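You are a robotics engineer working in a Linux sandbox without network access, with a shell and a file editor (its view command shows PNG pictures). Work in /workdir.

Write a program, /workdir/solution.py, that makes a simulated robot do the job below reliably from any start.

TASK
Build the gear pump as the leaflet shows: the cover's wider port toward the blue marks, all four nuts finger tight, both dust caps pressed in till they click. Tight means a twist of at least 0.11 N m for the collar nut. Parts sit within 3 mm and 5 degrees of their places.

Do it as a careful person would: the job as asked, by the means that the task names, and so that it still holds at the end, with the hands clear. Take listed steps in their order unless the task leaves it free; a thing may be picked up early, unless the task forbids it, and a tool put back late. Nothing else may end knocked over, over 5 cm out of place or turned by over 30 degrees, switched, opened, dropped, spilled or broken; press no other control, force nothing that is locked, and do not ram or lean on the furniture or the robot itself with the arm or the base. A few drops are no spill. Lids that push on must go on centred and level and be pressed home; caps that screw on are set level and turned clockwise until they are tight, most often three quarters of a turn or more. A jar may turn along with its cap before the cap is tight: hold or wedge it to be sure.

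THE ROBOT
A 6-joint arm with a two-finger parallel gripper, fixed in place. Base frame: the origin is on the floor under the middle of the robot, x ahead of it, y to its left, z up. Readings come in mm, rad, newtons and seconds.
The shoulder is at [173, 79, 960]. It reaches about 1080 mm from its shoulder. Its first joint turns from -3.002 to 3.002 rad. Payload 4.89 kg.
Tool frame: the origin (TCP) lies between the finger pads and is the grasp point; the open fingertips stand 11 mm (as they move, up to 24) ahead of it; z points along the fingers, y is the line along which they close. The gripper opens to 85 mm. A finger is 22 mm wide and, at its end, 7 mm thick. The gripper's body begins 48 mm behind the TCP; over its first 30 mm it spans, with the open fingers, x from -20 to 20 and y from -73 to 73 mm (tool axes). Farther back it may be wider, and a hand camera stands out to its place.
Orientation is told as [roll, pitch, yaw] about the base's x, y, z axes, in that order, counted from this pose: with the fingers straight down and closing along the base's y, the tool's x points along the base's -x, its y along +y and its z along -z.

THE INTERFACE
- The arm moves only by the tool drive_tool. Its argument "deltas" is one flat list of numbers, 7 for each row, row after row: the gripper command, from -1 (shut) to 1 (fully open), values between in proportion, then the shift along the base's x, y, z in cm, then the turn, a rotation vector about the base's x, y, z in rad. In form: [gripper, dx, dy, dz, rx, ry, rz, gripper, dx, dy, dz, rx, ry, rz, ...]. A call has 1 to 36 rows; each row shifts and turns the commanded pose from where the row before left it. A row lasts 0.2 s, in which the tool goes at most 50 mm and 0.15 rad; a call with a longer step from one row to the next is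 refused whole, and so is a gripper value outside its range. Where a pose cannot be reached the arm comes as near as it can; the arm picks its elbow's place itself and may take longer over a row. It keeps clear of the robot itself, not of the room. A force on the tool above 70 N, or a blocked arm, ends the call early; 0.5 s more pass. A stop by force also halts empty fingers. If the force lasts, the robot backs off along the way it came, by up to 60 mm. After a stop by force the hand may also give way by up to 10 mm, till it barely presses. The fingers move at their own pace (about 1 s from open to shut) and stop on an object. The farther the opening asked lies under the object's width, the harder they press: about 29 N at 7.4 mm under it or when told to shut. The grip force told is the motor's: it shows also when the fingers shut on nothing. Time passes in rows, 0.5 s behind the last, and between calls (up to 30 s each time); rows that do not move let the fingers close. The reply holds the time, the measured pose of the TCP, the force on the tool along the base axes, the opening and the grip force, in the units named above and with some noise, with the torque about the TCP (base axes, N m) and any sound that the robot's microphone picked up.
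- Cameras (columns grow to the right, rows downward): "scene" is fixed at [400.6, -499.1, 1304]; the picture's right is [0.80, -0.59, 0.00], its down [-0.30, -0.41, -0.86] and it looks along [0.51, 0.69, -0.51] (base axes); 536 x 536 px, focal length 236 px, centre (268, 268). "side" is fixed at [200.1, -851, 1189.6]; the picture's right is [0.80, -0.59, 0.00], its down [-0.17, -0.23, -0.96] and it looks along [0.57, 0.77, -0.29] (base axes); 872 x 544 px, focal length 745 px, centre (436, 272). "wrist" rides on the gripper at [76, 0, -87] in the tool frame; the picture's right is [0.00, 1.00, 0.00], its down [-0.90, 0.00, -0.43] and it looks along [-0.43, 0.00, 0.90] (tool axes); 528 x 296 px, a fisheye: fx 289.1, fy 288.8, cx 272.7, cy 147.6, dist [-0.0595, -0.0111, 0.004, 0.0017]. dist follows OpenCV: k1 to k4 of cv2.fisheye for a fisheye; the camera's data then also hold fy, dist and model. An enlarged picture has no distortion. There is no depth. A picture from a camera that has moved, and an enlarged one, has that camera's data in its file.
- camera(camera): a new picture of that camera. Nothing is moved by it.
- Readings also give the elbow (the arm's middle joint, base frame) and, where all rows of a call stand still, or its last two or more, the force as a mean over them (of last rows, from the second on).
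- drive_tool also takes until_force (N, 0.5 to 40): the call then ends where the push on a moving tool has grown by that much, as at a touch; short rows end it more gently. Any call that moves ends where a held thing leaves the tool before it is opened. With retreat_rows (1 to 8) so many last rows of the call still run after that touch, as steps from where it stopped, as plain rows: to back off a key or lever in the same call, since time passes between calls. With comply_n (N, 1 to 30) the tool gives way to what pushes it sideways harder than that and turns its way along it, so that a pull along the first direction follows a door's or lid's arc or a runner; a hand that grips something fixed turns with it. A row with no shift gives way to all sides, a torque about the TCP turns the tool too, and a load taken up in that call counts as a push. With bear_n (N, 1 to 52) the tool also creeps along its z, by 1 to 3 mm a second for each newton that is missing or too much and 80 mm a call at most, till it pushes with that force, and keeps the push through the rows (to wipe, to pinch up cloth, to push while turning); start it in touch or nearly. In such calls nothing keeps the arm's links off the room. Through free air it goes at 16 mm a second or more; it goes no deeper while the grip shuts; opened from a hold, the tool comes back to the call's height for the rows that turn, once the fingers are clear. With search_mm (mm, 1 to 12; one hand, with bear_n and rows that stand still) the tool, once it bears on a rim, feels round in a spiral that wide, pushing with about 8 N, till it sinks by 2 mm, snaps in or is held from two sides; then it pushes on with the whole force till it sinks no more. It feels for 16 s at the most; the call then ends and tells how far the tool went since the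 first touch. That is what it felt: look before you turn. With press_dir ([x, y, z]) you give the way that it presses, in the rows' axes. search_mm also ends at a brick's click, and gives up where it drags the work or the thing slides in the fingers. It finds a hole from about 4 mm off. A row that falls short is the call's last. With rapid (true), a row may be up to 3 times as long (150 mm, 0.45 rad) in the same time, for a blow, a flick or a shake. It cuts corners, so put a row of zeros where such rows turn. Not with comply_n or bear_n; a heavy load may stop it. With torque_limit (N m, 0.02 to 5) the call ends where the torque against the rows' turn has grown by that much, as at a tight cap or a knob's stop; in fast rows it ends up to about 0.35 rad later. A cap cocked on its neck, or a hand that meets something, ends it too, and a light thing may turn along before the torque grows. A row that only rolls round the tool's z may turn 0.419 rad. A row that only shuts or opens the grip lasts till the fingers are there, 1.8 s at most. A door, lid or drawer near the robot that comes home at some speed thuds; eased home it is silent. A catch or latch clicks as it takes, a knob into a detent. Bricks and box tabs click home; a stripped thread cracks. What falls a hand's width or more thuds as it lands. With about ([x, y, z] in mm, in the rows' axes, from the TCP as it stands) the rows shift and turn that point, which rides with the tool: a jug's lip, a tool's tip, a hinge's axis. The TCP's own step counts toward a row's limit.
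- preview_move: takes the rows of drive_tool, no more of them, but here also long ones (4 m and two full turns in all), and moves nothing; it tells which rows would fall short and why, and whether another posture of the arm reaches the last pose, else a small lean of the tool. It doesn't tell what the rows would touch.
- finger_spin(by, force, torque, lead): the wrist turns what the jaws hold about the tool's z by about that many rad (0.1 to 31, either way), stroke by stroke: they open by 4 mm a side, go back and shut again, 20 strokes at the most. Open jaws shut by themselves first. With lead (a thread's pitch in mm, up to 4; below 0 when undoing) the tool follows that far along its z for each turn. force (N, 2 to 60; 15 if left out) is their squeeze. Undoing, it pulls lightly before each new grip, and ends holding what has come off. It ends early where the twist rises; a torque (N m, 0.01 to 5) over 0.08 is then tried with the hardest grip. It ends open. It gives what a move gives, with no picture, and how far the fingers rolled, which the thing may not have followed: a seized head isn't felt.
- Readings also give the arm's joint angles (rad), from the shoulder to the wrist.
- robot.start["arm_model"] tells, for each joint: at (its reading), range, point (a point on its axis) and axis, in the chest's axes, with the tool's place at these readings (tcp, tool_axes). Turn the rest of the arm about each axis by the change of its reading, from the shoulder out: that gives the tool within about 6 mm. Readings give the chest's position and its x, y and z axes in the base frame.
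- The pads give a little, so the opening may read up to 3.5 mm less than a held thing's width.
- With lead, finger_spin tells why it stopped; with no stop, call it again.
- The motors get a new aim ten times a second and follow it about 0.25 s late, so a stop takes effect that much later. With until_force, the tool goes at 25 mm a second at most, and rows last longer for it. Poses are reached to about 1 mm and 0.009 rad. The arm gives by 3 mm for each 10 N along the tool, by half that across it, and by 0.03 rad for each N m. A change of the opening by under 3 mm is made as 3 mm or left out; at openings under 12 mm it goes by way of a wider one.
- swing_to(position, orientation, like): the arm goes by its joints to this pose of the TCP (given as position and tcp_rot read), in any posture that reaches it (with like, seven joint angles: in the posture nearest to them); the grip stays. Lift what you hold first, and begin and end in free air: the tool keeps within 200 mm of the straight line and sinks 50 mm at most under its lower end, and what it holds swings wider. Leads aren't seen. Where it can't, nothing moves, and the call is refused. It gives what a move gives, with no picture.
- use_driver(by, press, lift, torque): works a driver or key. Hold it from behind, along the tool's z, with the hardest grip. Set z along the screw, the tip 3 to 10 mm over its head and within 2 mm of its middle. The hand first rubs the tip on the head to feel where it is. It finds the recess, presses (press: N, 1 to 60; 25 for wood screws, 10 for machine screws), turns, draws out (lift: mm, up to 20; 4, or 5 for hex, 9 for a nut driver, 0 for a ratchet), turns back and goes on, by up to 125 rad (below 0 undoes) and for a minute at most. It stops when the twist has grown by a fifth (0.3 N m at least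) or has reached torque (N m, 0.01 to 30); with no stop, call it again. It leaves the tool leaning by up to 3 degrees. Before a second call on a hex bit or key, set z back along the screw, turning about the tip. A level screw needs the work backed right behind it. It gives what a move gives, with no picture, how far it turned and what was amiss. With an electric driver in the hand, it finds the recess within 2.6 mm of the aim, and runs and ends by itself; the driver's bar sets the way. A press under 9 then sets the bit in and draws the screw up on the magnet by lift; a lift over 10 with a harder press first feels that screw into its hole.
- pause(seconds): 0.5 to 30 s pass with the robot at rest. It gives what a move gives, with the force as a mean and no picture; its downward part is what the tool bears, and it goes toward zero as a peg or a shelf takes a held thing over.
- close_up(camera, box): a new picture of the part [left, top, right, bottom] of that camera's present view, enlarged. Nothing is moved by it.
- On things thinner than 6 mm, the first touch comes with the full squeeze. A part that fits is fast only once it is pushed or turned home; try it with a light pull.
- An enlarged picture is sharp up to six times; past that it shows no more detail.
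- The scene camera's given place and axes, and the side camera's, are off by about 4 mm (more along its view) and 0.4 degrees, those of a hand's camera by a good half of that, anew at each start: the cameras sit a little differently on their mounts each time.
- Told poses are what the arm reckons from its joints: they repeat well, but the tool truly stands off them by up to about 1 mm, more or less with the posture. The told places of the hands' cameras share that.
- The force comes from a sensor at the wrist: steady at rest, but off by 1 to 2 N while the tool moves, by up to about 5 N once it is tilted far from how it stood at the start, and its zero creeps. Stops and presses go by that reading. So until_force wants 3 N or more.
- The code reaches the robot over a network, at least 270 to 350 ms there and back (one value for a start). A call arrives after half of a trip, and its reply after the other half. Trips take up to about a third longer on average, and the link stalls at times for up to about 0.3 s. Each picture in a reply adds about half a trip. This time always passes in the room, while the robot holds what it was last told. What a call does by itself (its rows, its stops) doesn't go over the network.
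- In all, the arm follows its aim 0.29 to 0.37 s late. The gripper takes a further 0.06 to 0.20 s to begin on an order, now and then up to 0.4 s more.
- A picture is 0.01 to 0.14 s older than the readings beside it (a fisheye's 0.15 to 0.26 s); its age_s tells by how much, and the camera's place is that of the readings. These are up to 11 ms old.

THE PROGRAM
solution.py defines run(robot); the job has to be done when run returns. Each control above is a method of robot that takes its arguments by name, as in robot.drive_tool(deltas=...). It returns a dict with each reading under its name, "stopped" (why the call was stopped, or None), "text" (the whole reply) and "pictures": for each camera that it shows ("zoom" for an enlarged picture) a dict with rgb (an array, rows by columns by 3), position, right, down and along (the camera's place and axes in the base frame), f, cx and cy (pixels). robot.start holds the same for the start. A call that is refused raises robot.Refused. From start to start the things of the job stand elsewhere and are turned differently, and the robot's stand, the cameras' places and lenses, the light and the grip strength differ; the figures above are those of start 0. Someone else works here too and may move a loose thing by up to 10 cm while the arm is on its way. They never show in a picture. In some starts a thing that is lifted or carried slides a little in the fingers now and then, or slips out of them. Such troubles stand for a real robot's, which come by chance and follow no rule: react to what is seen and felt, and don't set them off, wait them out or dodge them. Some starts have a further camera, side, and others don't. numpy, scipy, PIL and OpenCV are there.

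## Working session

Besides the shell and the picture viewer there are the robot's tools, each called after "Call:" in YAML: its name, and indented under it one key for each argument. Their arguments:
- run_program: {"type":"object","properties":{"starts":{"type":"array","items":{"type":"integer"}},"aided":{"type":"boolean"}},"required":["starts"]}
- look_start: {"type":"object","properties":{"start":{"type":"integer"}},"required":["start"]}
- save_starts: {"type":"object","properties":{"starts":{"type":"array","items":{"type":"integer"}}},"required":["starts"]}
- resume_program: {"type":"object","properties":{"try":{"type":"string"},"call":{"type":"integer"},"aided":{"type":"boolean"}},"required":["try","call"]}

Start 0 reads:
time_s: 0.0
position: [381.5, -227.7, 1072.2]
tcp_rot: [0.0, 0.0, 0.0]
ft_force: [0.0, 0.0, 0.0]
wrist_torque: [0.0, 0.0, 0.0]
gripper_width: 85.1
gripper_force: 0.1
joint angles: [-0.963, -0.281, 0.0, 1.99, 1.71, 1.571, -0.963]
elbow: [-2.1, 101.0, 1367.9]
chest position: [0.2, -0.1, 960.0]
chest axes: [[1.0, 0.0, 0.0], [0.0, 1.0, 0.0], [0.0, 0.0, 1.0]]
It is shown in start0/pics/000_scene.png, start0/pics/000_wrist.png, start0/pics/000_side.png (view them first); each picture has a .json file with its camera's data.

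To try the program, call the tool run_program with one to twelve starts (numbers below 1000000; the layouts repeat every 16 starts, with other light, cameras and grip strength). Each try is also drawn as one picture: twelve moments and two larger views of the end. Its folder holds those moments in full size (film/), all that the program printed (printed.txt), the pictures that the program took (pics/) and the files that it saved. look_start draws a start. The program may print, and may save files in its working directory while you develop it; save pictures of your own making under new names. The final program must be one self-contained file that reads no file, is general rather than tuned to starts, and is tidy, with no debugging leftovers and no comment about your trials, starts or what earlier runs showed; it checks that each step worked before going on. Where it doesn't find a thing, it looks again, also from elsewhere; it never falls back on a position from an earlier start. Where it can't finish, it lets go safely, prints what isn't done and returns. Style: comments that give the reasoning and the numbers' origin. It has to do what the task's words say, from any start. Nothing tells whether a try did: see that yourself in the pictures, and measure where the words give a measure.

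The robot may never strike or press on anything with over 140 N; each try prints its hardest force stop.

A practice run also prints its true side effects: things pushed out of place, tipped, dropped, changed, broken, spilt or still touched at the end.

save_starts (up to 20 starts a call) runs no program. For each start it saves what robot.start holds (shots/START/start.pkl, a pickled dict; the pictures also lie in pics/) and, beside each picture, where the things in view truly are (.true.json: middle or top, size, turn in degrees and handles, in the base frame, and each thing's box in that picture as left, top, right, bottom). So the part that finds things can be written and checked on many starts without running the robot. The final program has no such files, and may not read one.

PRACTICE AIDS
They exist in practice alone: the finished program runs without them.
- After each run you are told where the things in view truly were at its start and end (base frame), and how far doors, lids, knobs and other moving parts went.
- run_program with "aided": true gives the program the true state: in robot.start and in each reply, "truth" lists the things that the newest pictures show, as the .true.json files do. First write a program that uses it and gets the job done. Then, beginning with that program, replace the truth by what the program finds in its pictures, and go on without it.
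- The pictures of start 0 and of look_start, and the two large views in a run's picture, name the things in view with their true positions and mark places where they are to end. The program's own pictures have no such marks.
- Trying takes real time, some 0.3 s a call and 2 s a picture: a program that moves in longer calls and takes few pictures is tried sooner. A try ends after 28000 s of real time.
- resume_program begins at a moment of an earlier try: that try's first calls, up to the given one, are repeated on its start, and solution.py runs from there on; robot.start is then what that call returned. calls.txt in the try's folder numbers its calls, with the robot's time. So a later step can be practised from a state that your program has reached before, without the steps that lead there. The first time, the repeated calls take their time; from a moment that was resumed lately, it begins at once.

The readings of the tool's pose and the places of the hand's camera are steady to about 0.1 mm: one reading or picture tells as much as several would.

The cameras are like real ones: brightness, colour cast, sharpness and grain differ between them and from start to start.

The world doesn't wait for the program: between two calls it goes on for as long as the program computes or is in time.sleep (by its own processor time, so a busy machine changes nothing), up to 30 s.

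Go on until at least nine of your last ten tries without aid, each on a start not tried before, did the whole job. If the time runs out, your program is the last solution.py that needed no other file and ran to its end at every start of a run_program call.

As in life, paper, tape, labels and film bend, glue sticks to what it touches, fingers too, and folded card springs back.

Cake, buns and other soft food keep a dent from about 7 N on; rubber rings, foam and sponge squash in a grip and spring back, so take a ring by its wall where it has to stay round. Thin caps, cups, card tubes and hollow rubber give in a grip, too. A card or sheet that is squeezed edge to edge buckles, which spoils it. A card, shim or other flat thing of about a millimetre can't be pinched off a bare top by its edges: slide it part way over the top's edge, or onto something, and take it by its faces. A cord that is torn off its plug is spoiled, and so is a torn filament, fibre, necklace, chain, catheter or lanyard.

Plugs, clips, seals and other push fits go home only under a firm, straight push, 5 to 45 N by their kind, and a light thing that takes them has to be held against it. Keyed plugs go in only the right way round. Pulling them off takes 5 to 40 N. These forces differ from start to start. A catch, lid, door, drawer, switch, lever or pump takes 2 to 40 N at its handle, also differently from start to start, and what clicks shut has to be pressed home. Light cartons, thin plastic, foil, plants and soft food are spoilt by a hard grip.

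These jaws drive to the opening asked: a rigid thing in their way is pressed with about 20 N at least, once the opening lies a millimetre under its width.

```bash
cd /workdir; ls -laR . | head -50; cat start0/pics/*.json; nproc; free -g; python3 -c "import cv2, scipy, numpy; print(cv2.__version__, scipy.__version__, numpy.__version__)"
```

```text
.:
total 16
drwxr-xr-x  4 agent agent 4096 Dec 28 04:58 .
drwxr-xr-x 22 root  root  4096 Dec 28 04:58 ..
drwxr-xr-x  2 agent agent 4096 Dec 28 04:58 pics
drwxr-xr-x  3 agent agent 4096 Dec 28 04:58 start0

./pics:
total 8
drwxr-xr-x 2 agent agent 4096 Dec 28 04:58 .
drwxr-xr-x 4 agent agent 4096 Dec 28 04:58 ..

./start0:
total 12
drwxr-xr-x 3 agent agent 4096 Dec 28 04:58 .
drwxr-xr-x 4 agent agent 4096 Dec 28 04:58 ..
drwxr-xr-x 2 agent agent 4096 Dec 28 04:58 pics

./start0/pics:
total 1252
drwxr-xr-x 2 agent agent   4096 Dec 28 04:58 .
drwxr-xr-x 3 agent agent   4096 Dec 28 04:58 ..
-rw-r--r-- 1 agent agent    196 Jan  1  1970 000_scene.json
-rw-r--r-- 1 agent agent 420435 Jan  1  1970 000_scene.png
-rw-r--r-- 1 agent agent    197 Jan  1  1970 000_side.json
-rw-r--r-- 1 agent agent 604226 Jan  1  1970 000_side.png
-rw-r--r-- 1 agent agent    272 Jan  1  1970 000_wrist.json
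-rw-r--r-- 1 agent agent 230505 Jan  1  1970 000_wrist.png
{"position": [400.6, -499.1, 1304.0], "right": [0.8044, -0.5941, 0.0], "down": [-0.3041, -0.4117, -0.8591], "along": [0.5104, 0.691, -0.5118], "f": 235.5, "cx": 268.0, "cy": 268.0, "age_s": 0.045}{"position": [200.1, -851.0, 1189.6], "right": [0.8044, -0.5941, 0.0], "down": [-0.1731, -0.2343, -0.9566], "along": [0.5683, 0.7695, -0.2913], "f": 745.0, "cx": 436.0, "cy": 272.0, "age_s": 0.038}{"position": [306.7, -227.1, 1159.0], "right": [-0.0002, 1.0, -0.0003], "down": [0.9035, 0.0004, 0.4287], "along": [0.4287, -0.0002, -0.9035], "f": 289.1, "cx": 272.7, "cy": 147.6, "fy": 288.8, "dist": [-0.0595, -0.0111, 0.004, 0.0017], "model": "fisheye", "age_s": 0.235}2
               total        used        free      shared  buff/cache   available
Mem:               3           0           3           0           0           3
Swap:              0           0           0
4.12.0 1.16.1 2.3.5
```

View /workdir/start0/pics/000_scene.png

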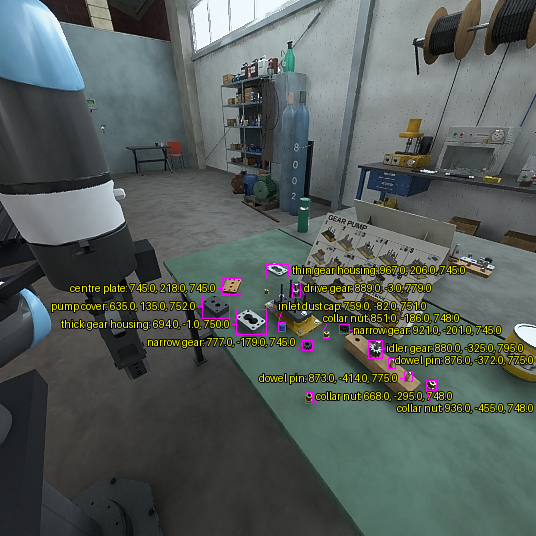

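View /workdir/start0/pics/000_wrist.png

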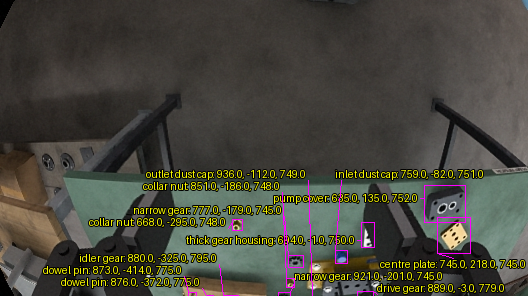

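View /workdir/start0/pics/000_side.png

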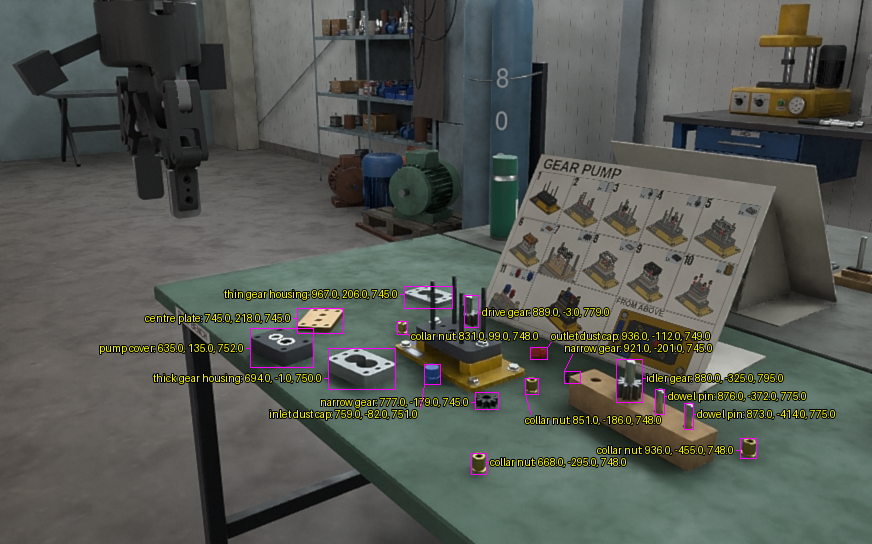

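Call:
save_starts:
  starts: [0,1,2,3,4,5,6,7,8,9,10,11,12,13,14,15]

```text
shots/0: start.pkl, pics/000_scene.true.json, pics/000_wrist.true.json, pics/000_side.true.json
shots/1: start.pkl, pics/000_scene.true.json, pics/000_wrist.true.json, pics/000_side.true.json
shots/2: start.pkl, pics/000_scene.true.json, pics/000_wrist.true.json, pics/000_side.true.json
shots/3: start.pkl, pics/000_scene.true.json, pics/000_wrist.true.json, pics/000_side.true.json
shots/4: start.pkl, pics/000_scene.true.json, pics/000_wrist.true.json, pics/000_side.true.json
shots/5: start.pkl, pics/000_scene.true.json, pics/000_wrist.true.json, pics/000_side.true.json
shots/6: start.pkl, pics/000_scene.true.json, pics/000_wrist.true.json, pics/000_side.true.json
shots/7: start.pkl, pics/000_scene.true.json, pics/000_wrist.true.json, pics/000_side.true.json
shots/8: start.pkl, pics/000_scene.true.json, pics/000_wrist.true.json, pics/000_side.true.json
shots/9: start.pkl, pics/000_scene.true.json, pics/000_wrist.true.json, pics/000_side.true.json
shots/10: start.pkl, pics/000_scene.true.json, pics/000_wrist.true.json, pics/000_side.true.json
shots/11: start.pkl, pics/000_scene.true.json, pics/000_wrist.true.json, pics/000_side.true.json
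shots/12: start.pkl, pics/000_scene.true.json, pics/000_wrist.true.json, pics/000_side.true.json
shots/13: start.pkl, pics/000_scene.true.json, pics/000_wrist.true.json, pics/000_side.true.json
shots/14: start.pkl, pics/000_scene.true.json, pics/000_wrist.true.json, pics/000_side.true.json
shots/15: start.pkl, pics/000_scene.true.json, pics/000_wrist.true.json, pics/000_side.true.json
```

```bash
cd /workdir; ls shots/0 shots/0/pics; cat shots/0/pics/000_scene.true.json; echo; python3 -c "
import pickle
d=pickle.load(open('shots/0/start.pkl','rb'))
for k,v in d.items():
    if k=='pictures':
        for c,p in v.items(): print(c,{kk:(vv if kk!='rgb' else vv.shape) for kk,vv in p.items()})
    else: print(k,repr(v))
"
```

```text
shots/0:
pics
start.pkl

shots/0/pics:
000_scene.json
000_scene.png
000_scene.true.json
000_side.json
000_side.png
000_side.true.json
000_wrist.json
000_wrist.png
000_wrist.true.json
{"time_s": 0.0, "things": [{"name": "dowel pin", "centre": [876.0, -372.0, 775.0], "size": [8.0, 8.0, 61.0], "yaw": -94.0, "tilt": 0, "foot_top_z": [745.0, 806.0], "box": [388, 358, 395, 368]}, {"name": "dowel pin", "centre": [873.0, -414.0, 775.0], "size": [8.0, 8.0, 61.0], "yaw": -94.0, "tilt": 0, "foot_top_z": [745.0, 806.0], "box": [404, 371, 412, 381]}, {"name": "drive gear", "centre": [889.0, -3.0, 779.0], "size": [30.0, 29.0, 79.0], "yaw": 83.0, "tilt": 0, "foot_top_z": [740.0, 819.0], "box": [292, 283, 300, 297]}, {"name": "idler gear", "centre": [880.0, -325.0, 795.0], "size": [30.0, 29.0, 59.0], "yaw": -94.0, "tilt": 0, "foot_top_z": [766.0, 825.0], "box": [368, 340, 382, 358]}, {"name": "thick gear housing", "centre": [694.0, -1.0, 750.0], "size": [88.0, 58.0, 20.0], "yaw": 99.0, "tilt": 0, "foot_top_z": [740.0, 760.0], "box": [236, 309, 266, 334]}, {"name":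 "centre plate", "centre": [745.0, 218.0, 745.0], "size": [88.0, 58.0, 10.0], "yaw": 45.0, "tilt": 0, "foot_top_z": [740.0, 750.0], "box": [222, 278, 241, 294]}, {"name": "narrow gear", "centre": [921.0, -201.0, 745.0], "size": [30.0, 29.0, 10.0], "yaw": -83.0, "tilt": 0, "foot_top_z": [740.0, 750.0], "box": [339, 324, 349, 333]}, {"name": "narrow gear", "centre": [777.0, -179.0, 745.0], "size": [30.0, 29.0, 10.0], "yaw": 103.0, "tilt": 0, "foot_top_z": [740.0, 750.0], "box": [302, 340, 312, 350]}, {"name": "thin gear housing", "centre": [967.0, 206.0, 745.0], "size": [88.0, 58.0, 10.0], "yaw": -83.0, "tilt": 0, "foot_top_z": [740.0, 750.0], "box": [266, 264, 288, 277]}, {"name": "pump cover", "centre": [635.0, 135.0, 752.0], "size": [88.0, 58.0, 24.0], "yaw": 100.0, "tilt": 0, "foot_top_z": [740.0, 764.0], "box": [202, 295, 229, 318]}, {"name": "collar nut", "centre": [668.0, -295.0, 748.0], "size": [15.0, 17.0, 17.0], "yaw": 62.0, "tilt": 0, "foot_top_z": [740.0, 757.0], "box": [305, 392, 312, 403]}, {"name": "collar nut", "centre": [831.0, 99.0, 748.0], "size": [15.0, 17.0, 17.0], "yaw": -87.0, "tilt": 0, "foot_top_z": [740.0, 757.0]}, {"name": "collar nut", "centre": [936.0, -455.0, 748.0], "size": [15.0, 17.0, 17.0], "yaw": 71.0, "tilt": 0, "foot_top_z": [740.0, 757.0], "box": [426, 380, 436, 390]}, {"name": "collar nut", "centre": [851.0, -186.0, 748.0], "size": [15.0, 17.0, 17.0], "yaw": 175.0, "tilt": 0, "foot_top_z": [740.0, 757.0], "box": [323, 331, 329, 338]}, {"name": "inlet dust cap", "centre": [759.0, -82.0, 751.0], "size": [23.0, 23.0, 23.0], "yaw": -82.0, "tilt": 0, "foot_top_z": [740.0, 763.0], "box": [278, 322, 285, 331]}, {"name": "outlet dust cap", "centre": [936.0, -112.0, 749.0], "size": [18.0, 18.0, 23.0], "yaw": 129.0, "tilt": 97, "foot_top_z": [738.0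, 759.0]}]}
stopped None
text 'time_s: 0.0\nposition: [381.5, -227.7, 1072.2]\ntcp_rot: [0.0, 0.0, 0.0]\nft_force: [0.0, 0.0, 0.0]\nwrist_torque: [0.0, 0.0, 0.0]\ngripper_width: 85.1\ngripper_force: 0.1\njoint angles: [-0.963, -0.281, 0.0, 1.99, 1.71, 1.571, -0.963]\nelbow: [-2.1, 101.0, 1367.9]\nchest position: [0.2, -0.1, 960.0]\nchest axes: [[1.0, 0.0, 0.0], [0.0, 1.0, 0.0], [0.0, 0.0, 1.0]]'
time_s 0.0
position [381.5, -227.7, 1072.2]
tcp_rot [0.0, 0.0, 0.0]
ft_force [0.0, 0.0, 0.0]
wrist_torque [0.0, 0.0, 0.0]
gripper_width 85.1
gripper_force 0.1
joint angles [-0.963, -0.281, 0.0, 1.99, 1.71, 1.571, -0.963]
elbow [-2.1, 101.0, 1367.9]
chest position [0.2, -0.1, 960.0]
chest axes [[1.0, 0.0, 0.0], [0.0, 1.0, 0.0], [0.0, 0.0, 1.0]]
scene {'position': array([ 400.6, -499.1, 1304. ]), 'right': array([ 0.8044, -0.5941,  0.    ]), 'down': array([-0.3041, -0.4117, -0.8591]), 'along': array([ 0.5104,  0.691 , -0.5118]), 'f': 235.5, 'cx': 268.0, 'cy': 268.0, 'age_s': 0.045, 'rgb': (536, 536, 3)}
wrist {'position': array([ 306.7, -227.1, 1159. ]), 'right': array([-2.e-04,  1.e+00, -3.e-04]), 'down': array([9.035e-01, 4.000e-04, 4.287e-01]), 'along': array([ 4.287e-01, -2.000e-04, -9.035e-01]), 'f': 289.1, 'cx': 272.7, 'cy': 147.6, 'fy': 288.8, 'dist': array([-0.0595, -0.0111,  0.004 ,  0.0017]), 'model': 'fisheye', 'age_s': 0.235, 'rgb': (296, 528, 3)}
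side {'position': array([ 200.1, -851. , 1189.6]), 'right': array([ 0.8044, -0.5941,  0.    ]), 'down': array([-0.1731, -0.2343, -0.9566]), 'along': array([ 0.5683,  0.7695, -0.2913]), 'f': 745.0, 'cx': 436.0, 'cy': 272.0, 'age_s': 0.038, 'rgb': (544, 872, 3)}
arm_model {'at': [-0.96255, -0.28082, 0.0, 1.9902, 1.70972, 1.57115, -0.9629], 'range': [[-2.96706, 2.96706], [-1.65806, 1.95477], [0.0, 0.0], [0.03491, 2.86234], [-1.15192, 4.76475], [-2.96706, 2.96706], [-3.05433, 3.05433]], 'point': [[60.0, 0.0, 0.0], [173.3, 78.9, 0.0], [173.3, 78.9, 0.0], [-1.5, 100.6, 408.4], [220.3, -218.0, 354.2], [324.5, -145.4, 354.2], [381.6, -227.5, 254.2]], 'axis': [[0.0, 0.0, 1.0], [0.8207, 0.5714, 0.0], [0.0, 0.0, 0.0], [0.8207, 0.5714, 0.0], [-0.8207, -0.5714, 0.0], [-0.5714, 0.8207, -0.0003], [-0.0002, -0.0005, -1.0]], 'slides': [False, False, False, False, False, False, False], 'tcp': [381.6, -227.6, 112.2], 'tool_axes': [[-1.0, -0.0004, 0.0002], [-0.0004, 1.0, -0.0005], [-0.0002, -0.0005, -1.0]]}
```

```bash
cd /workdir; python3 -c "
import pickle,json
for s in range(16):
    d=pickle.load(open(f'shots/{s}/start.pkl','rb'))
    print('==',s,d['position'],d['tcp_rot'],d['joint angles'],d['chest position'],d['arm_model']['point'][1])
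    for c,p in d['pictures'].items(): print('  ',c,p['position'],p['along'],p['f'],p['rgb'].shape,p.get('dist'))
    T={}
    for c in d['pictures']:
        for t in json.load(open(f'shots/{s}/pics/000_{c}.true.json'))['things']:
            T[(t['name'],tuple(t['centre']))]=t
    for k in sorted(T):
        t=T[k]; print('      ',t['name'],t['centre'],t['size'],t['yaw'],t['tilt'],t['foot_top_z'])
" > /tmp/all.txt; head -150 /tmp/all.txt
```

```text
== 0 [381.5, -227.7, 1072.2] [0.0, 0.0, 0.0] [-0.963, -0.281, 0.0, 1.99, 1.71, 1.571, -0.963] [0.2, -0.1, 960.0] [173.3, 78.9, 0.0]
   scene [ 400.6 -499.1 1304. ] [ 0.5104  0.691  -0.5118] 235.5 (536, 536, 3) None
   wrist [ 306.7 -227.1 1159. ] [ 4.287e-01 -2.000e-04 -9.035e-01] 289.1 (296, 528, 3) [-0.0595 -0.0111  0.004   0.0017]
   side [ 200.1 -851.  1189.6] [ 0.5683  0.7695 -0.2913] 745.0 (544, 872, 3) None
       centre plate [745.0, 218.0, 745.0] [88.0, 58.0, 10.0] 45.0 0 [740.0, 750.0]
       collar nut [668.0, -295.0, 748.0] [15.0, 17.0, 17.0] 62.0 0 [740.0, 757.0]
       collar nut [831.0, 99.0, 748.0] [15.0, 17.0, 17.0] -87.0 0 [740.0, 757.0]
       collar nut [851.0, -186.0, 748.0] [15.0, 17.0, 17.0] 175.0 0 [740.0, 757.0]
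       collar nut [936.0, -455.0, 748.0] [15.0, 17.0, 17.0] 71.0 0 [740.0, 757.0]
       dowel pin [873.0, -414.0, 775.0] [8.0, 8.0, 61.0] -94.0 0 [745.0, 806.0]
       dowel pin [876.0, -372.0, 775.0] [8.0, 8.0, 61.0] -94.0 0 [745.0, 806.0]
       drive gear [889.0, -3.0, 779.0] [30.0, 29.0, 79.0] 83.0 0 [740.0, 819.0]
       idler gear [880.0, -325.0, 795.0] [30.0, 29.0, 59.0] -94.0 0 [766.0, 825.0]
       inlet dust cap [759.0, -82.0, 751.0] [23.0, 23.0, 23.0] -82.0 0 [740.0, 763.0]
       narrow gear [777.0, -179.0, 745.0] [30.0, 29.0, 10.0] 103.0 0 [740.0, 750.0]
       narrow gear [921.0, -201.0, 745.0] [30.0, 29.0, 10.0] -83.0 0 [740.0, 750.0]
       outlet dust cap [936.0, -112.0, 749.0] [18.0, 18.0, 23.0] 129.0 97 [738.0, 759.0]
       pump cover [635.0, 135.0, 752.0] [88.0, 58.0, 24.0] 100.0 0 [740.0, 764.0]
       thick gear housing [694.0, -1.0, 750.0] [88.0, 58.0, 20.0] 99.0 0 [740.0, 760.0]
       thin gear housing [967.0, 206.0, 745.0] [88.0, 58.0, 10.0] -83.0 0 [740.0, 750.0]
== 1 [433.8, -273.2, 1117.2] [0.0, 0.0, 0.0] [-0.925, -0.113, 0.0, 1.744, 1.63, 1.571, -0.923] [-0.0, -0.1, 960.0] [170.2, 83.1, 0.0]
   scene [  51.1 -499.5 1304.2] [ 0.8645  0.35   -0.3608] 234.8 (536, 536, 3) None
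   wrist [ 357.5 -273.1 1203.9] [ 4.315e-01 -5.000e-04 -9.021e-01] 289.1 (296, 528, 3) [-0.0595 -0.0111  0.004   0.0017]
   side [ 117.2 -685.1 1206. ] [ 0.6374  0.6517 -0.4111] 735.9 (544, 872, 3) None
       centre plate [618.0, 272.0, 745.0] [88.0, 58.0, 10.0] 60.0 0 [740.0, 750.0]
       collar nut [540.0, -342.0, 748.0] [15.0, 17.0, 17.0] -165.0 0 [740.0, 757.0]
       collar nut [605.0, -290.0, 748.0] [15.0, 17.0, 17.0] 121.0 0 [740.0, 757.0]
       collar nut [650.0, -365.0, 748.0] [15.0, 17.0, 17.0] 85.0 0 [740.0, 757.0]
       collar nut [769.0, 127.0, 748.0] [15.0, 17.0, 17.0] 159.0 0 [740.0, 757.0]
       dowel pin [827.0, -321.0, 775.0] [8.0, 8.0, 61.0] -90.0 0 [745.0, 806.0]
       dowel pin [827.0, -279.0, 775.0] [8.0, 8.0, 61.0] -90.0 0 [745.0, 806.0]
       drive gear [694.0, -270.0, 779.0] [30.0, 29.0, 79.0] -158.0 0 [740.0, 819.0]
       idler gear [827.0, -231.0, 795.0] [30.0, 29.0, 59.0] -90.0 0 [766.0, 825.0]
       inlet dust cap [539.0, -211.0, 751.0] [23.0, 23.0, 23.0] -172.0 0 [740.0, 763.0]
       narrow gear [544.0, 159.0, 745.0] [30.0, 29.0, 10.0] -61.0 0 [740.0, 750.0]
       narrow gear [710.0, -406.0, 745.0] [30.0, 29.0, 10.0] 46.0 0 [740.0, 750.0]
       outlet dust cap [796.0, -91.0, 749.0] [18.0, 18.0, 23.0] -68.0 97 [738.0, 759.0]
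       pump cover [839.0, 307.0, 752.0] [88.0, 58.0, 24.0] 133.0 0 [740.0, 764.0]
       thick gear housing [568.0, 76.0, 750.0] [88.0, 58.0, 20.0] 4.0 0 [740.0, 760.0]
       thin gear housing [554.0, -124.0, 745.0] [88.0, 58.0, 10.0] -113.0 0 [740.0, 750.0]
== 2 [401.9, 210.0, 1079.3] [0.0, -0.002, 0.002] [0.211, -0.265, 0.0, 1.962, 1.698, 1.571, 0.209] [-0.0, 0.0, 960.0] [31.2, 135.0, 0.0]
   scene [ 220.6 -499.3 1463.9] [ 0.5157  0.6082 -0.6035] 228.4 (536, 536, 3) None
   wrist [ 326.1  209.1 1165.9] [ 0.432   0.0013 -0.9019] 289.1 (296, 528, 3) [-0.0595 -0.0111  0.004   0.0017]
   side [  640.6 -1035.   1147.4] [ 0.2121  0.9222 -0.3232] 630.1 (544, 872, 3) None
       centre plate [740.0, 174.0, 745.0] [88.0, 58.0, 10.0] 1.0 0 [740.0, 750.0]
       collar nut [682.0, -86.0, 748.0] [15.0, 17.0, 17.0] 131.0 0 [740.0, 757.0]
       collar nut [699.0, -519.0, 748.0] [15.0, 17.0, 17.0] 134.0 0 [740.0, 757.0]
       collar nut [873.0, -213.0, 748.0] [15.0, 17.0, 17.0] 169.0 0 [740.0, 757.0]
       collar nut [1050.0, -375.0, 748.0] [15.0, 17.0, 17.0] 156.0 0 [740.0, 757.0]
       dowel pin [834.0, -481.0, 775.0] [8.0, 8.0, 61.0] -91.0 0 [745.0, 806.0]
       dowel pin [834.0, -439.0, 775.0] [8.0, 8.0, 61.0] -91.0 0 [745.0, 806.0]
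       drive gear [989.0, -201.0, 779.0] [30.0, 29.0, 79.0] 163.0 0 [740.0, 819.0]
       idler gear [835.0, -391.0, 795.0] [30.0, 29.0, 59.0] -91.0 0 [766.0, 825.0]
       inlet dust cap [815.0, -106.0, 751.0] [23.0, 23.0, 23.0] 65.0 0 [740.0, 763.0]
       narrow gear [689.0, -405.0, 745.0] [30.0, 29.0, 10.0] 109.0 0 [740.0, 750.0]
       narrow gear [952.0, -90.0, 745.0] [30.0, 29.0, 10.0] 63.0 0 [740.0, 750.0]
       outlet dust cap [1057.0, -225.0, 749.0] [18.0, 18.0, 23.0] -57.0 97 [738.0, 759.0]
       pump cover [982.0, 42.0, 752.0] [88.0, 58.0, 24.0] 47.0 0 [740.0, 764.0]
       thick gear housing [938.0, 241.0, 750.0] [88.0, 58.0, 20.0] 122.0 0 [740.0, 760.0]
       thin gear housing [753.0, 29.0, 745.0] [88.0, 58.0, 10.0] 178.0 0 [740.0, 750.0]
== 3 [456.2, 219.0, 1112.1] [0.0, 0.0, 0.0] [0.204, -0.14, 0.0, 1.778, 1.639, 1.571, 0.204] [0.0, -0.0, 960.1] [32.0, 135.1, 0.0]
   scene [ 220.5  649.8 1303.6] [ 0.4278 -0.1616 -0.8893] 179.6 (536, 536, 3) None
   wrist [ 379.7  218.3 1199.1] [ 4.321e-01 -5.000e-04 -9.019e-01] 289.1 (296, 528, 3) [-0.0595 -0.0111  0.004   0.0017]
   side [ 708.9 -503.1 1096.4] [-0.1303  0.9588 -0.2525] 666.3 (544, 872, 3) None
       centre plate [179.0, 650.0, 745.0] [88.0, 58.0, 10.0] -170.0 0 [740.0, 750.0]
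       collar nut [326.0, 369.0, 748.0] [15.0, 17.0, 17.0] -173.0 0 [740.0, 757.0]
       collar nut [530.0, 180.0, 748.0] [15.0, 17.0, 17.0] -22.0 0 [740.0, 757.0]
       collar nut [628.0, 100.0, 748.0] [15.0, 17.0, 17.0] -68.0 0 [740.0, 757.0]
       collar nut [872.0, 221.0, 748.0] [15.0, 17.0, 17.0] 51.0 0 [740.0, 757.0]
       dowel pin [761.0, 117.0, 775.0] [8.0, 8.0, 61.0] -20.0 0 [745.0, 806.0]
       dowel pin [800.0, 102.0, 775.0] [8.0, 8.0, 61.0] -20.0 0 [745.0, 806.0]
       drive gear [357.0, 432.0, 779.0] [30.0, 29.0, 79.0] -136.0 0 [740.0, 819.0]
       idler gear [716.0, 133.0, 795.0] [30.0, 29.0, 59.0] -20.0 0 [766.0, 825.0]
       inlet dust cap [667.0, 43.0, 751.0] [23.0, 23.0, 23.0] -131.0 0 [740.0, 763.0]
       narrow gear [394.0, 214.0, 745.0] [30.0, 29.0, 10.0] -57.0 0 [740.0, 750.0]
       narrow gear [606.0, 272.0, 745.0] [30.0, 29.0, 10.0] 5.0 0 [740.0, 750.0]
       outlet dust cap [754.0, 254.0, 749.0] [18.0, 18.0, 23.0] -110.0 97 [738.0, 759.0]
       pump cover [433.0, 741.0, 752.0] [88.0, 58.0, 24.0] -83.0 0 [740.0, 764.0]
       thick gear housing [448.0, 521.0, 750.0] [88.0, 58.0, 20.0] -76.0 0 [740.0, 760.0]
       thin gear housing [456.0, 285.0, 745.0] [88.0, 58.0, 10.0] 101.0 0 [740.0, 750.0]
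== 4 [525.9, -212.0, 1060.1] [0.0, 0.0, 0.0] [-0.691, 0.026, 0.0, 1.758, 1.784, 1.571, -0.691] [-0.0, -0.0, 960.2] [148.0, 106.3, 0.0]
   scene [ 220.9 -649.4 1304.1] [ 0.7628  0.4845 -0.4282] 238.6 (536, 536, 3) None
   wrist [ 450.2 -213.1 1147. ] [ 4.303e-01  9.000e-04 -9.027e-01] 289.1 (296, 528, 3) [-0.0595 -0.0111  0.004   0.0017]
   side [ 493.4 -938.7 1147.6] [ 0.379   0.8616 -0.3377] 600.4 (544, 872, 3) None
       centre plate [814.0, 302.0, 745.0] [88.0, 58.0, 10.0] 155.0 0 [740.0, 750.0]
       collar nut [712.0, -500.0, 748.0] [15.0, 17.0, 17.0] -67.0 0 [740.0, 757.0]
       collar nut [745.0, -45.0, 748.0] [15.0, 17.0, 17.0] 161.0 0 [740.0, 757.0]
       collar nut [809.0, -263.0, 748.0] [15.0, 17.0, 17.0] 148.0 0 [740.0, 757.0]
       collar nut [888.0, -191.0, 748.0] [15.0, 17.0, 17.0] 6.0 0 [740.0, 757.0]
       dowel pin [819.0, -459.0, 775.0] [8.0, 8.0, 61.0] -79.0 0 [745.0, 806.0]
       dowel pin [827.0, -500.0, 775.0] [8.0, 8.0, 61.0] -79.0 0 [745.0, 806.0]
       drive gear [921.0, -16.0, 779.0] [30.0, 29.0, 79.0] -67.0 0 [740.0, 819.0]
       idler gear [809.0, -412.0, 795.0] [30.0, 29.0, 59.0] -79.0 0 [766.0, 825.0]
       inlet dust cap [698.0, -202.0, 751.0] [23.0, 23.0, 23.0] -119.0 0 [740.0, 763.0]
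       narrow gear [920.0, -384.0, 745.0] [30.0, 29.0, 10.0] 25.0 0 [740.0, 750.0]
       narrow gear [937.0, -147.0, 745.0] [30.0, 29.0, 10.0] -24.0 0 [740.0, 750.0]
       outlet dust cap [847.0, -227.0, 749.0] [18.0, 18.0, 23.0] 73.0 97 [738.0, 759.0]
       pump cover [899.0, 111.0, 752.0] [88.0, 58.0, 24.0] 87.0 0 [740.0, 764.0]
       thick gear housing [664.0, 25.0, 750.0] [88.0, 58.0, 20.0] 13.0 0 [740.0, 760.0]
       thin gear housing [625.0, -246.0, 745.0] [88.0, 58.0, 10.0] 95.0 0 [740.0, 750.0]
== 5 [492.8, 162.3, 1129.9] [-0.002, 0.0, -0.002] [0.066, -0.115, 0.0, 1.712, 1.597, 1.573, 0.066] [-0.0, 0.0, 960.1] [51.0, 137.7, 0.0]
   scene [ 220.5 -649.4 1463.7] [ 0.4074  0.5344 -0.7406] 217.7 (536, 536, 3) None
   wrist [ 417.9  162.9 1216.8] [ 0.4294 -0.0027 -0.9031] 289.1 (296, 528, 3) [-0.0595 -0.0111  0.004   0.0017]
   side [ 345.  -875.9 1261.5] [ 0.3851  0.8108 -0.4408] 624.3 (544, 872, 3) None
       centre plate [660.0, 122.0, 745.0] [88.0, 58.0, 10.0] -13.0 0 [740.0, 750.0]
       collar nut [658.0, -132.0, 748.0] [15.0, 17.0, 17.0] -156.0 0 [740.0, 757.0]
       collar nut [664.0, -461.0, 748.0] [15.0, 17.0, 17.0] -48.0 0 [740.0, 757.0]
       collar nut [707.0, -203.0, 748.0] [15.0, 17.0, 17.0] 103.0 0 [740.0, 757.0]
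       collar nut [799.0, -427.0, 748.0] [15.0, 17.0, 17.0] -132.0 0 [740.0, 757.0]
       dowel pin [694.0, -404.0, 775.0] [8.0, 8.0, 61.0] -106.0 0 [745.0, 806.0]
       dowel pin [706.0, -364.0, 775.0] [8.0, 8.0, 61.0] -106.0 0 [745.0, 806.0]
       drive gear [736.0, -185.0, 754.0] [30.0, 29.0, 79.0] -80.0 90 [734.0, 775.0]
       idler gear [720.0, -318.0, 795.0] [30.0, 29.0, 59.0] -106.0 0 [766.0, 825.0]
       inlet dust cap [744.0, -490.0, 751.0] [23.0, 23.0, 23.0] 90.0 0 [740.0, 763.0]
       narrow gear [612.0, -229.0, 745.0] [30.0, 29.0, 10.0] -90.0 0 [740.0, 750.0]
       narrow gear [757.0, -198.0, 745.0] [30.0, 29.0, 10.0] 178.0 0 [740.0, 750.0]
       outlet dust cap [649.0, -176.0, 749.0] [18.0, 18.0, 23.0] -76.0 97 [738.0, 759.0]
       pump cover [728.0, 313.0, 752.0] [88.0, 58.0, 24.0] 1.0 0 [740.0, 764.0]
       thick gear housing [583.0, -78.0, 750.0] [88.0, 58.0, 20.0] 93.0 0 [740.0, 760.0]
       thin gear housing [812.0, 122.0, 745.0] [88.0, 58.0, 10.0] 153.0 0 [740.0, 750.0]
== 6 [444.8, 375.0, 1086.4] [0.0, 0.0, 0.0] [0.52, 0.075, 0.0, 1.637, 1.712, 1.571, 0.522] [-0.0, -0.0, 959.8] [-8.7, 119.7, 0.0]
   scene [ 220.6 -649.4 1463.8] [ 0.4748  0.5101 -0.7172] 225.3 (536, 536, 3) None
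   wrist [ 369.7  374.4 1173.4] [ 4.318e-01 -1.000e-04 -9.019e-01] 289.1 (296, 528, 3) [-0.0595 -0.0111  0.004   0.0017]
   side [  94.6  687.  1228.9] [ 0.7166 -0.595  -0.3639] 747.3 (544, 872, 3) None
       centre plate [794.0, 342.0, 745.0] [88.0, 58.0, 10.0] -103.0 0 [740.0, 750.0]
       collar nut [769.0, 11.0, 748.0] [15.0, 17.0, 17.0] 97.0 0 [740.0, 757.0]
       collar nut [773.0, 83.0, 748.0] [15.0, 17.0, 17.0] 64.0 0 [740.0, 757.0]
       collar nut [813.0, 146.0, 748.0] [15.0, 17.0, 17.0] -22.0 0 [740.0, 757.0]
       collar nut [836.0, -85.0, 748.0] [15.0, 17.0, 17.0] 119.0 0 [740.0, 757.0]
       dowel pin [854.0, -326.0, 775.0] [8.0, 8.0, 61.0] -99.0 0 [745.0, 806.0]
       dowel pin [860.0, -284.0, 775.0] [8.0, 8.0, 61.0] -99.0 0 [745.0, 806.0]
       drive gear [774.0, -292.0, 779.0] [30.0, 29.0, 79.0] -72.0 0 [740.0, 819.0]
       idler gear [868.0, -237.0, 795.0] [30.0, 29.0, 59.0] -99.0 0 [766.0, 825.0]
       inlet dust cap [667.0, -380.0, 751.0] [23.0, 23.0, 23.0] 2.0 0 [740.0, 763.0]
       narrow gear [669.0, -159.0, 745.0] [30.0, 29.0, 10.0] 39.0 0 [740.0, 750.0]
       narrow gear [791.0, -155.0, 745.0] [30.0, 29.0, 10.0] -110.0 0 [740.0, 750.0]
       outlet dust cap [946.0, -127.0, 749.0] [18.0, 18.0, 23.0] -169.0 97 [738.0, 759.0]
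       pump cover [987.0, 416.0, 752.0] [88.0, 58.0, 24.0] 79.0 0 [740.0, 764.0]
       thick gear housing [925.0, 310.0, 750.0] [88.0, 58.0, 20.0] -5.0 0 [740.0, 760.0]
       thin gear housing [700.0, 209.0, 745.0] [88.0, 58.0, 10.0] -157.0 0 [740.0, 750.0]
== 7 [339.2, -277.4, 1128.2] [-0.002, 0.0, 0.0] [-1.129, -0.291, 0.0, 1.855, 1.564, 1.571, -1.131] [-0.1, -0.2, 960.0] [184.8, 58.9, 0.0]
   scene [ 220.6 -649.4 1463.7] [ 0.4441  0.4875 -0.7518] 203.4 (536, 536, 3) None
   wrist [ 264.  -277.1 1215.3] [ 4.311e-01  1.000e-04 -9.023e-01] 289.1 (296, 528, 3) [-0.0595 -0.0111  0.004   0.0017]
   side [ 107.2 -683.7 1245.7] [ 0.7181  0.583  -0.38  ] 714.3 (544, 872, 3) None
       centre plate [911.0, 334.0, 745.0] [88.0, 58.0, 10.0] -124.0 0 [740.0, 750.0]
       collar nut [698.0, -391.0, 748.0] [15.0, 17.0, 17.0] -169.0 0 [740.0, 757.0]
       collar nut [743.0, -253.0, 748.0] [15.0, 17.0, 17.0] 33.0 0 [740.0, 757.0]
       collar nut [828.0, 11.0, 748.0] [15.0, 17.0, 17.0] 42.0 0 [740.0, 757.0]
       collar nut [977.0, -291.0, 748.0] [15.0, 17.0, 17.0] -24.0 0 [740.0, 757.0]
       dowel pin [827.0, -437.0, 775.0] [8.0, 8.0, 61.0] -83.0 0 [745.0, 806.0]
```

```bash
cd /workdir; python3 -c "
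import cv2,numpy as np
ims=[cv2.imread(f'shots/{s}/pics/000_scene.png') for s in range(16)]
print([i.shape for i in ims])
ims=[cv2.resize(i,(480,480)) for i in ims]
for k in range(2):
  cv2.imwrite(f'/tmp/m{k}.png',np.vstack([np.hstack(ims[8*k+4*r:8*k+4*r+4]) for r in range(2)]))
"
```

```text
[(536, 536, 3), (536, 536, 3), (536, 536, 3), (536, 536, 3), (536, 536, 3), (536, 536, 3), (536, 536, 3), (536, 536, 3), (536, 536, 3), (536, 536, 3), (536, 536, 3), (536, 536, 3), (536, 536, 3), (536, 536, 3), (536, 536, 3), (536, 536, 3)]
```

```bash
cd /workdir; tail -n +141 /tmp/all.txt | grep -v wrist | sed 's/\.0//g' | cut -c1-130
```

```text
== 7 [339.2, -277.4, 1128.2] [-002, 0, 0] [-1.129, -0.291, 0, 1.855, 1.564, 1.571, -1.131] [-0.1, -0.2, 960] [184.8, 58.9, 0]
   scene [ 220.6 -649.4 1463.7] [ 0.4441  0.4875 -0.7518] 203.4 (536, 536, 3) None
   side [ 107.2 -683.7 1245.7] [ 0.7181  0.583  -0.38  ] 714.3 (544, 872, 3) None
       centre plate [911, 334, 745] [88, 58, 10] -124 0 [740, 750]
       collar nut [698, -391, 748] [15, 17, 17] -169 0 [740, 757]
       collar nut [743, -253, 748] [15, 17, 17] 33 0 [740, 757]
       collar nut [828, 11, 748] [15, 17, 17] 42 0 [740, 757]
       collar nut [977, -291, 748] [15, 17, 17] -24 0 [740, 757]
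       dowel pin [827, -437, 775] [8, 8, 61] -83 0 [745, 806]
       dowel pin [832, -478, 775] [8, 8, 61] -83 0 [745, 806]
       drive gear [740, -150, 779] [30, 29, 79] 43 0 [740, 819]
       idler gear [821, -389, 795] [30, 29, 59] -83 0 [766, 825]
       inlet dust cap [823, -110, 751] [23, 23, 23] 0 0 [740, 763]
       narrow gear [813, -187, 745] [30, 29, 10] -49 0 [740, 750]
       narrow gear [974, -215, 745] [30, 29, 10] 103 0 [740, 750]
       outlet dust cap [728, -458, 749] [18, 18, 23] -47 97 [738, 759]
       pump cover [977, 38, 752] [88, 58, 24] -35 0 [740, 764]
       thick gear housing [748, 48, 750] [88, 58, 20] -77 0 [740, 760]
       thin gear housing [908, 194, 745] [88, 58, 10] -29 0 [740, 750]
== 8 [528.6, 323.5, 1110.5] [0, -002, 0] [0.367, 0.147, 0, 1.496, 1.644, 1.571, 0.367] [0, -0.1, 959.9] [10.5, 128.8, 0]
   scene [  51.   499.3 1304.2] [ 0.7632 -0.5209 -0.3823] 243.4 (536, 536, 3) None
   side [ 251.4 -906.8 1086.1] [ 0.5025  0.8323 -0.2342] 698.4 (544, 872, 3) None
       centre plate [571, 319, 745] [88, 58, 10] 138 0 [740, 750]
       collar nut [513, -296, 748] [15, 17, 17] -176 0 [740, 757]
       collar nut [567, -316, 748] [15, 17, 17] 113 0 [740, 757]
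       collar nut [759, -450, 748] [15, 17, 17] -10 0 [740, 757]
       collar nut [806, 20, 748] [15, 17, 17] 37 0 [740, 757]
       dowel pin [859, -305, 775] [8, 8, 61] -91 0 [745, 806]
       dowel pin [859, -263, 775] [8, 8, 61] -91 0 [745, 806]
       drive gear [636, -31, 779] [30, 29, 79] -113 0 [740, 819]
       idler gear [860, -215, 795] [30, 29, 59] -91 0 [766, 825]
       inlet dust cap [709, -517, 751] [23, 23, 23] -154 0 [740, 763]
       narrow gear [560, 6, 745] [30, 29, 10] 32 0 [740, 750]
       narrow gear [581, -244, 745] [30, 29, 10] 17 0 [740, 750]
       outlet dust cap [557, -386, 749] [18, 18, 23] 2 97 [738, 759]
       pump cover [849, 354, 752] [88, 58, 24] -163 0 [740, 764]
       thick gear housing [770, 101, 750] [88, 58, 20] 103 0 [740, 760]
       thin gear housing [632, 154, 745] [88, 58, 10] -88 0 [740, 750]
== 9 [282.8, -386.2, 1128.4] [0, 0, 0] [-1.353, -0.157, 0, 1.752, 1.595, 1.571, -1.353] [-0.1, 0, 959.8] [194.7, 29.9, 0]
   scene [ 400.1 -649.1 1303.8] [ 0.1147  0.7462 -0.6557] 212.2 (536, 536, 3) None
   side [ 383.3 -980.  1196.8] [ 0.3358  0.878  -0.3412] 695.4 (544, 872, 3) None
       centre plate [696, -35, 745] [88, 58, 10] -84 0 [740, 750]
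       collar nut [671, -160, 748] [15, 17, 17] -48 0 [740, 757]
       collar nut [758, -372, 748] [15, 17, 17] 2 0 [740, 757]
       collar nut [764, -491, 748] [15, 17, 17] -143 0 [740, 757]
       collar nut [978, -263, 748] [15, 17, 17] 38 0 [740, 757]
       dowel pin [820, -443, 775] [8, 8, 61] -90 0 [745, 806]
       dowel pin [820, -401, 775] [8, 8, 61] -90 0 [745, 806]
       drive gear [928, -184, 779] [30, 29, 79] -48 0 [740, 819]
       idler gear [820, -353, 795] [30, 29, 59] -90 0 [766, 825]
       inlet dust cap [756, -164, 751] [23, 23, 23] 30 0 [740, 763]
       narrow gear [622, 93, 745] [30, 29, 10] 82 0 [740, 750]
       outlet dust cap [698, -249, 749] [18, 18, 23] 39 97 [738, 759]
       pump cover [802, 281, 752] [88, 58, 24] -89 0 [740, 764]
       thick gear housing [754, 117, 750] [88, 58, 20] -113 0 [740, 760]
       thin gear housing [923, -91, 745] [88, 58, 10] 68 0 [740, 750]
== 10 [485.3, 147.3, 1120.8] [0, 0, 002] [031, -0.147, 0, 1.763, 1.616, 1.571, 03] [0, 0, 960] [55.6, 137.9, 0]
   scene [ 220.7 -649.1 1304.2] [ 0.6192  0.7091 -0.3373] 248.3 (536, 536, 3) None
   side [ 347.  -751.2 1252.2] [ 0.5177  0.7712 -0.3705] 747.3 (544, 872, 3) None
       centre plate [779, 241, 745] [88, 58, 10] 83 0 [740, 750]
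       collar nut [719, -87, 748] [15, 17, 17] 108 0 [740, 757]
       collar nut [735, -134, 748] [15, 17, 17] 71 0 [740, 757]
       collar nut [744, 160, 748] [15, 17, 17] 102 0 [740, 757]
       collar nut [967, -370, 748] [15, 17, 17] -154 0 [740, 757]
       dowel pin [820, -264, 775] [8, 8, 61] -124 0 [745, 806]
       dowel pin [843, -229, 775] [8, 8, 61] -124 0 [745, 806]
       drive gear [770, -23, 779] [30, 29, 79] 176 0 [740, 819]
       idler gear [871, -190, 795] [30, 29, 59] -124 0 [766, 825]
       inlet dust cap [961, -66, 751] [23, 23, 23] -36 0 [740, 763]
       narrow gear [667, 43, 745] [30, 29, 10] 163 0 [740, 750]
       narrow gear [1022, -268, 745] [30, 29, 10] -38 0 [740, 750]
       outlet dust cap [669, -88, 749] [18, 18, 23] -163 97 [738, 759]
       pump cover [957, 432, 752] [88, 58, 24] -136 0 [740, 764]
       thick gear housing [878, 307, 750] [88, 58, 20] 177 0 [740, 760]
       thin gear housing [729, 458, 745] [88, 58, 10] 133 0 [740, 750]
== 11 [539.9, -150.8, 1108.8] [-002, -002, 0] [-0.574, -014, 0, 1.672, 1.66, 1.571, -0.572] [-0.1, -0, 960] [134.9, 115.9, 0]
   scene [  51.2 -649.5 1304.6] [ 0.9026  0.4253 -0668] 207.3 (536, 536, 3) None
   side [  16.3  468.6 1095.6] [ 0.8154 -0.5353 -0.2206] 747.3 (544, 872, 3) None
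       centre plate [876, 266, 745] [88, 58, 10] 97 0 [740, 750]
       collar nut [670, -127, 748] [15, 17, 17] 112 0 [740, 757]
       collar nut [714, -152, 748] [15, 17, 17] -124 0 [740, 757]
       collar nut [806, -85, 748] [15, 17, 17] -66 0 [740, 757]
       collar nut [827, -169, 748] [15, 17, 17] 176 0 [740, 757]
       dowel pin [900, -304, 775] [8, 8, 61] -90 0 [745, 806]
       dowel pin [900, -262, 775] [8, 8, 61] -90 0 [745, 806]
       drive gear [766, -349, 779] [30, 29, 79] -94 0 [740, 819]
       idler gear [900, -214, 795] [30, 29, 59] -90 0 [766, 825]
       inlet dust cap [761, -168, 751] [23, 23, 23] -91 0 [740, 763]
       narrow gear [774, -244, 745] [30, 29, 10] -77 0 [740, 750]
       narrow gear [806, 110, 745] [30, 29, 10] 148 0 [740, 750]
       outlet dust cap [884, -85, 749] [18, 18, 23] -151 97 [738, 759]
       pump cover [728, 340, 752] [88, 58, 24] -72 0 [740, 764]
       thick gear housing [722, 228, 750] [88, 58, 20] 159 0 [740, 760]
       thin gear housing [735, 46, 745] [88, 58, 10] -84 0 [740, 750]
== 12 [560.8, -0.5, 1100.5] [0, 0, 0] [-0.272, -017, 0, 1.698, 1.681, 1.571, -0.272] [-0.1, 0.1, 959.9] [97, 132.9, 0]
   scene [ 400.5  649.  1464. ] [ 0.3629 -0.7677 -0.5281] 210.6 (536, 536, 3) None
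   side [ 363.4 -868.7 1214.1] [ 0.4215  0.8431 -0.3341] 747.3 (544, 872, 3) None
       centre plate [887, 118, 745] [88, 58, 10] 6 0 [740, 750]
       collar nut [601, -99, 748] [15, 17, 17] -179 0 [740, 757]
       collar nut [643, -75, 748] [15, 17, 17] -114 0 [740, 757]
       collar nut [764, 104, 748] [15, 17, 17] -107 0 [740, 757]
       collar nut [1022, -354, 748] [15, 17, 17] -108 0 [740, 757]
       dowel pin [800, -354, 775] [8, 8, 61] -90 0 [745, 806]
       dowel pin [800, -312, 775] [8, 8, 61] -90 0 [745, 806]
       drive gear [689, -85, 779] [30, 29, 79] 68 0 [740, 819]
       idler gear [800, -264, 795] [30, 29, 59] -90 0 [766, 825]
       inlet dust cap [716, -302, 751] [23, 23, 23] -52 0 [740, 763]
       narrow gear [853, -119, 745] [30, 29, 10] 38 0 [740, 750]
       narrow gear [905, -6, 745] [30, 29, 10] -141 0 [740, 750]
       outlet dust cap [971, -289, 749] [18, 18, 23] -148 97 [738, 759]
       pump cover [670, 28, 752] [88, 58, 24] 178 0 [740, 764]
       thick gear housing [869, 284, 750] [88, 58, 20] -167 0 [740, 760]
       thin gear housing [763, 252, 745] [88, 58, 10] 72 0 [740, 750]
== 13 [560, 28.5, 1096.1] [0, 0, 0] [-0.213, -016, 0, 1.707, 1.691, 1.571, -0.215] [0, 0.2, 960] [89.3, 134.9, 0]
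   scene [ 400.2 -649.  1463.9] [ 0.2136  0.7667 -0.6054] 214 (536, 536, 3) None
   side [ 221.5 -709.6 1293.3] [ 0.5501  0.7005 -0.4548] 666.9 (544, 872, 3) None
       centre plate [786, 163, 745] [88, 58, 10] -38 0 [740, 750]
       collar nut [555, 129, 748] [15, 17, 17] 58 0 [740, 757]
       collar nut [638, 68, 748] [15, 17, 17] 109 0 [740, 757]
       collar nut [685, -230, 748] [15, 17, 17] 105 0 [740, 757]
       collar nut [980, -147, 748] [15, 17, 17] -162 0 [740, 757]
       dowel pin [776, -244, 775] [8, 8, 61] -76 0 [745, 806]
       dowel pin [786, -285, 775] [8, 8, 61] -76 0 [745, 806]
       drive gear [680, -359, 779] [30, 29, 79] 69 0 [740, 819]
       idler gear [764, -197, 795] [30, 29, 59] -76 0 [766, 825]
       inlet dust cap [930, -243, 751] [23, 23, 23] -56 0 [740, 763]
       narrow gear [871, -57, 745] [30, 29, 10] 50 0 [740, 750]
       narrow gear [878, 90, 745] [30, 29, 10] 179 0 [740, 750]
       outlet dust cap [762, -427, 749] [18, 18, 23] 152 97 [738, 759]
       pump cover [808, 359, 752] [88, 58, 24] -163 0 [740, 764]
       thick gear housing [637, 166, 750] [88, 58, 20] -178 0 [740, 760]
       thin gear housing [645, -64, 745] [88, 58, 10] 164 0 [740, 750]
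== 14 [595.4, -179.6, 1116] [0, 0, 0] [-0.562, 0.136, 0, 1.494, 1.63, 1.571, -0.562] [0, 0.2, 959.9] [133.6, 116.7, 0]
   scene [ 220.5 -649.  1464.1] [ 0.4194  0.7976 -0.4334] 245.7 (536, 536, 3) None
   side [ 240.6 -695.7 1215.5] [ 0.6109  0.708  -0.3543] 726.3 (544, 872, 3) None
       centre plate [747, 382, 745] [88, 58, 10] -150 0 [740, 750]
       collar nut [673, -95, 748] [15, 17, 17] -34 0 [740, 757]
       collar nut [687, -140, 748] [15, 17, 17] 151 0 [740, 757]
       collar nut [748, 76, 748] [15, 17, 17] -157 0 [740, 757]
       collar nut [854, -154, 748] [15, 17, 17] 135 0 [740, 757]
       dowel pin [767, -380, 775] [8, 8, 61] -98 0 [745, 806]
       dowel pin [773, -338, 775] [8, 8, 61] -98 0 [745, 806]
       drive gear [952, -30, 755] [30, 29, 79] 78 90 [738, 772]
       idler gear [780, -290, 795] [30, 29, 59] -98 0 [766, 825]
       inlet dust cap [652, -13, 751] [23, 23, 23] 91 0 [740, 763]
       narrow gear [660, 55, 745] [30, 29, 10] 43 0 [740, 750]
       narrow gear [752, -27, 745] [30, 29, 10] -167 0 [740, 750]
       outlet dust cap [766, -82, 749] [18, 18, 23] -37 93 [739, 758]
       pump cover [1017, 286, 752] [88, 58, 24] 78 0 [740, 764]
       thick gear housing [898, 169, 750] [88, 58, 20] 143 0 [740, 760]
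       thin gear housing [670, 130, 745] [88, 58, 10] -14 0 [740, 750]
== 15 [619.3, -93.4, 1036.6] [0, 0, 0] [-0.403, 0.171, 0, 1.658, 1.829, 1.571, -0.405] [0, -0.1, 959.9] [114.2, 126.9, 0]
   scene [  50.9 -499.5 1464. ] [ 0.7456  0.4113 -0.5243] 228.6 (536, 536, 3) None
   side [ 149.4 -666.1 1091.6] [ 0.6888  0.6771 -0.2591] 747.3 (544, 872, 3) None
       centre plate [627, 250, 745] [88, 58, 10] 58 0 [740, 750]
       collar nut [524, 65, 748] [15, 17, 17] -85 0 [740, 757]
       collar nut [601, -5, 748] [15, 17, 17] -118 0 [740, 757]
       collar nut [686, -168, 748] [15, 17, 17] 97 0 [740, 757]
       collar nut [846, -351, 748] [15, 17, 17] -154 0 [740, 757]
       dowel pin [846, -225, 775] [8, 8, 61] -58 0 [745, 806]
       dowel pin [869, -261, 775] [8, 8, 61] -58 0 [745, 806]
       drive gear [540, -290, 779] [30, 29, 79] -141 0 [740, 819]
       idler gear [821, -184, 795] [30, 29, 59] -58 0 [766, 825]
       inlet dust cap [650, -18, 751] [23, 23, 23] -35 0 [740, 763]
       narrow gear [591, -89, 745] [30, 29, 10] 145 0 [740, 750]
       narrow gear [639, -239, 745] [30, 29, 10] 111 0 [740, 750]
       outlet dust cap [550, -145, 749] [18, 18, 23] -93 97 [738, 759]
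       pump cover [870, 289, 752] [88, 58, 24] 164 0 [740, 764]
       thick gear housing [823, 137, 750] [88, 58, 20] 85 0 [740, 760]
       thin gear housing [622, 74, 745] [88, 58, 10] 31 0 [740, 750]
```

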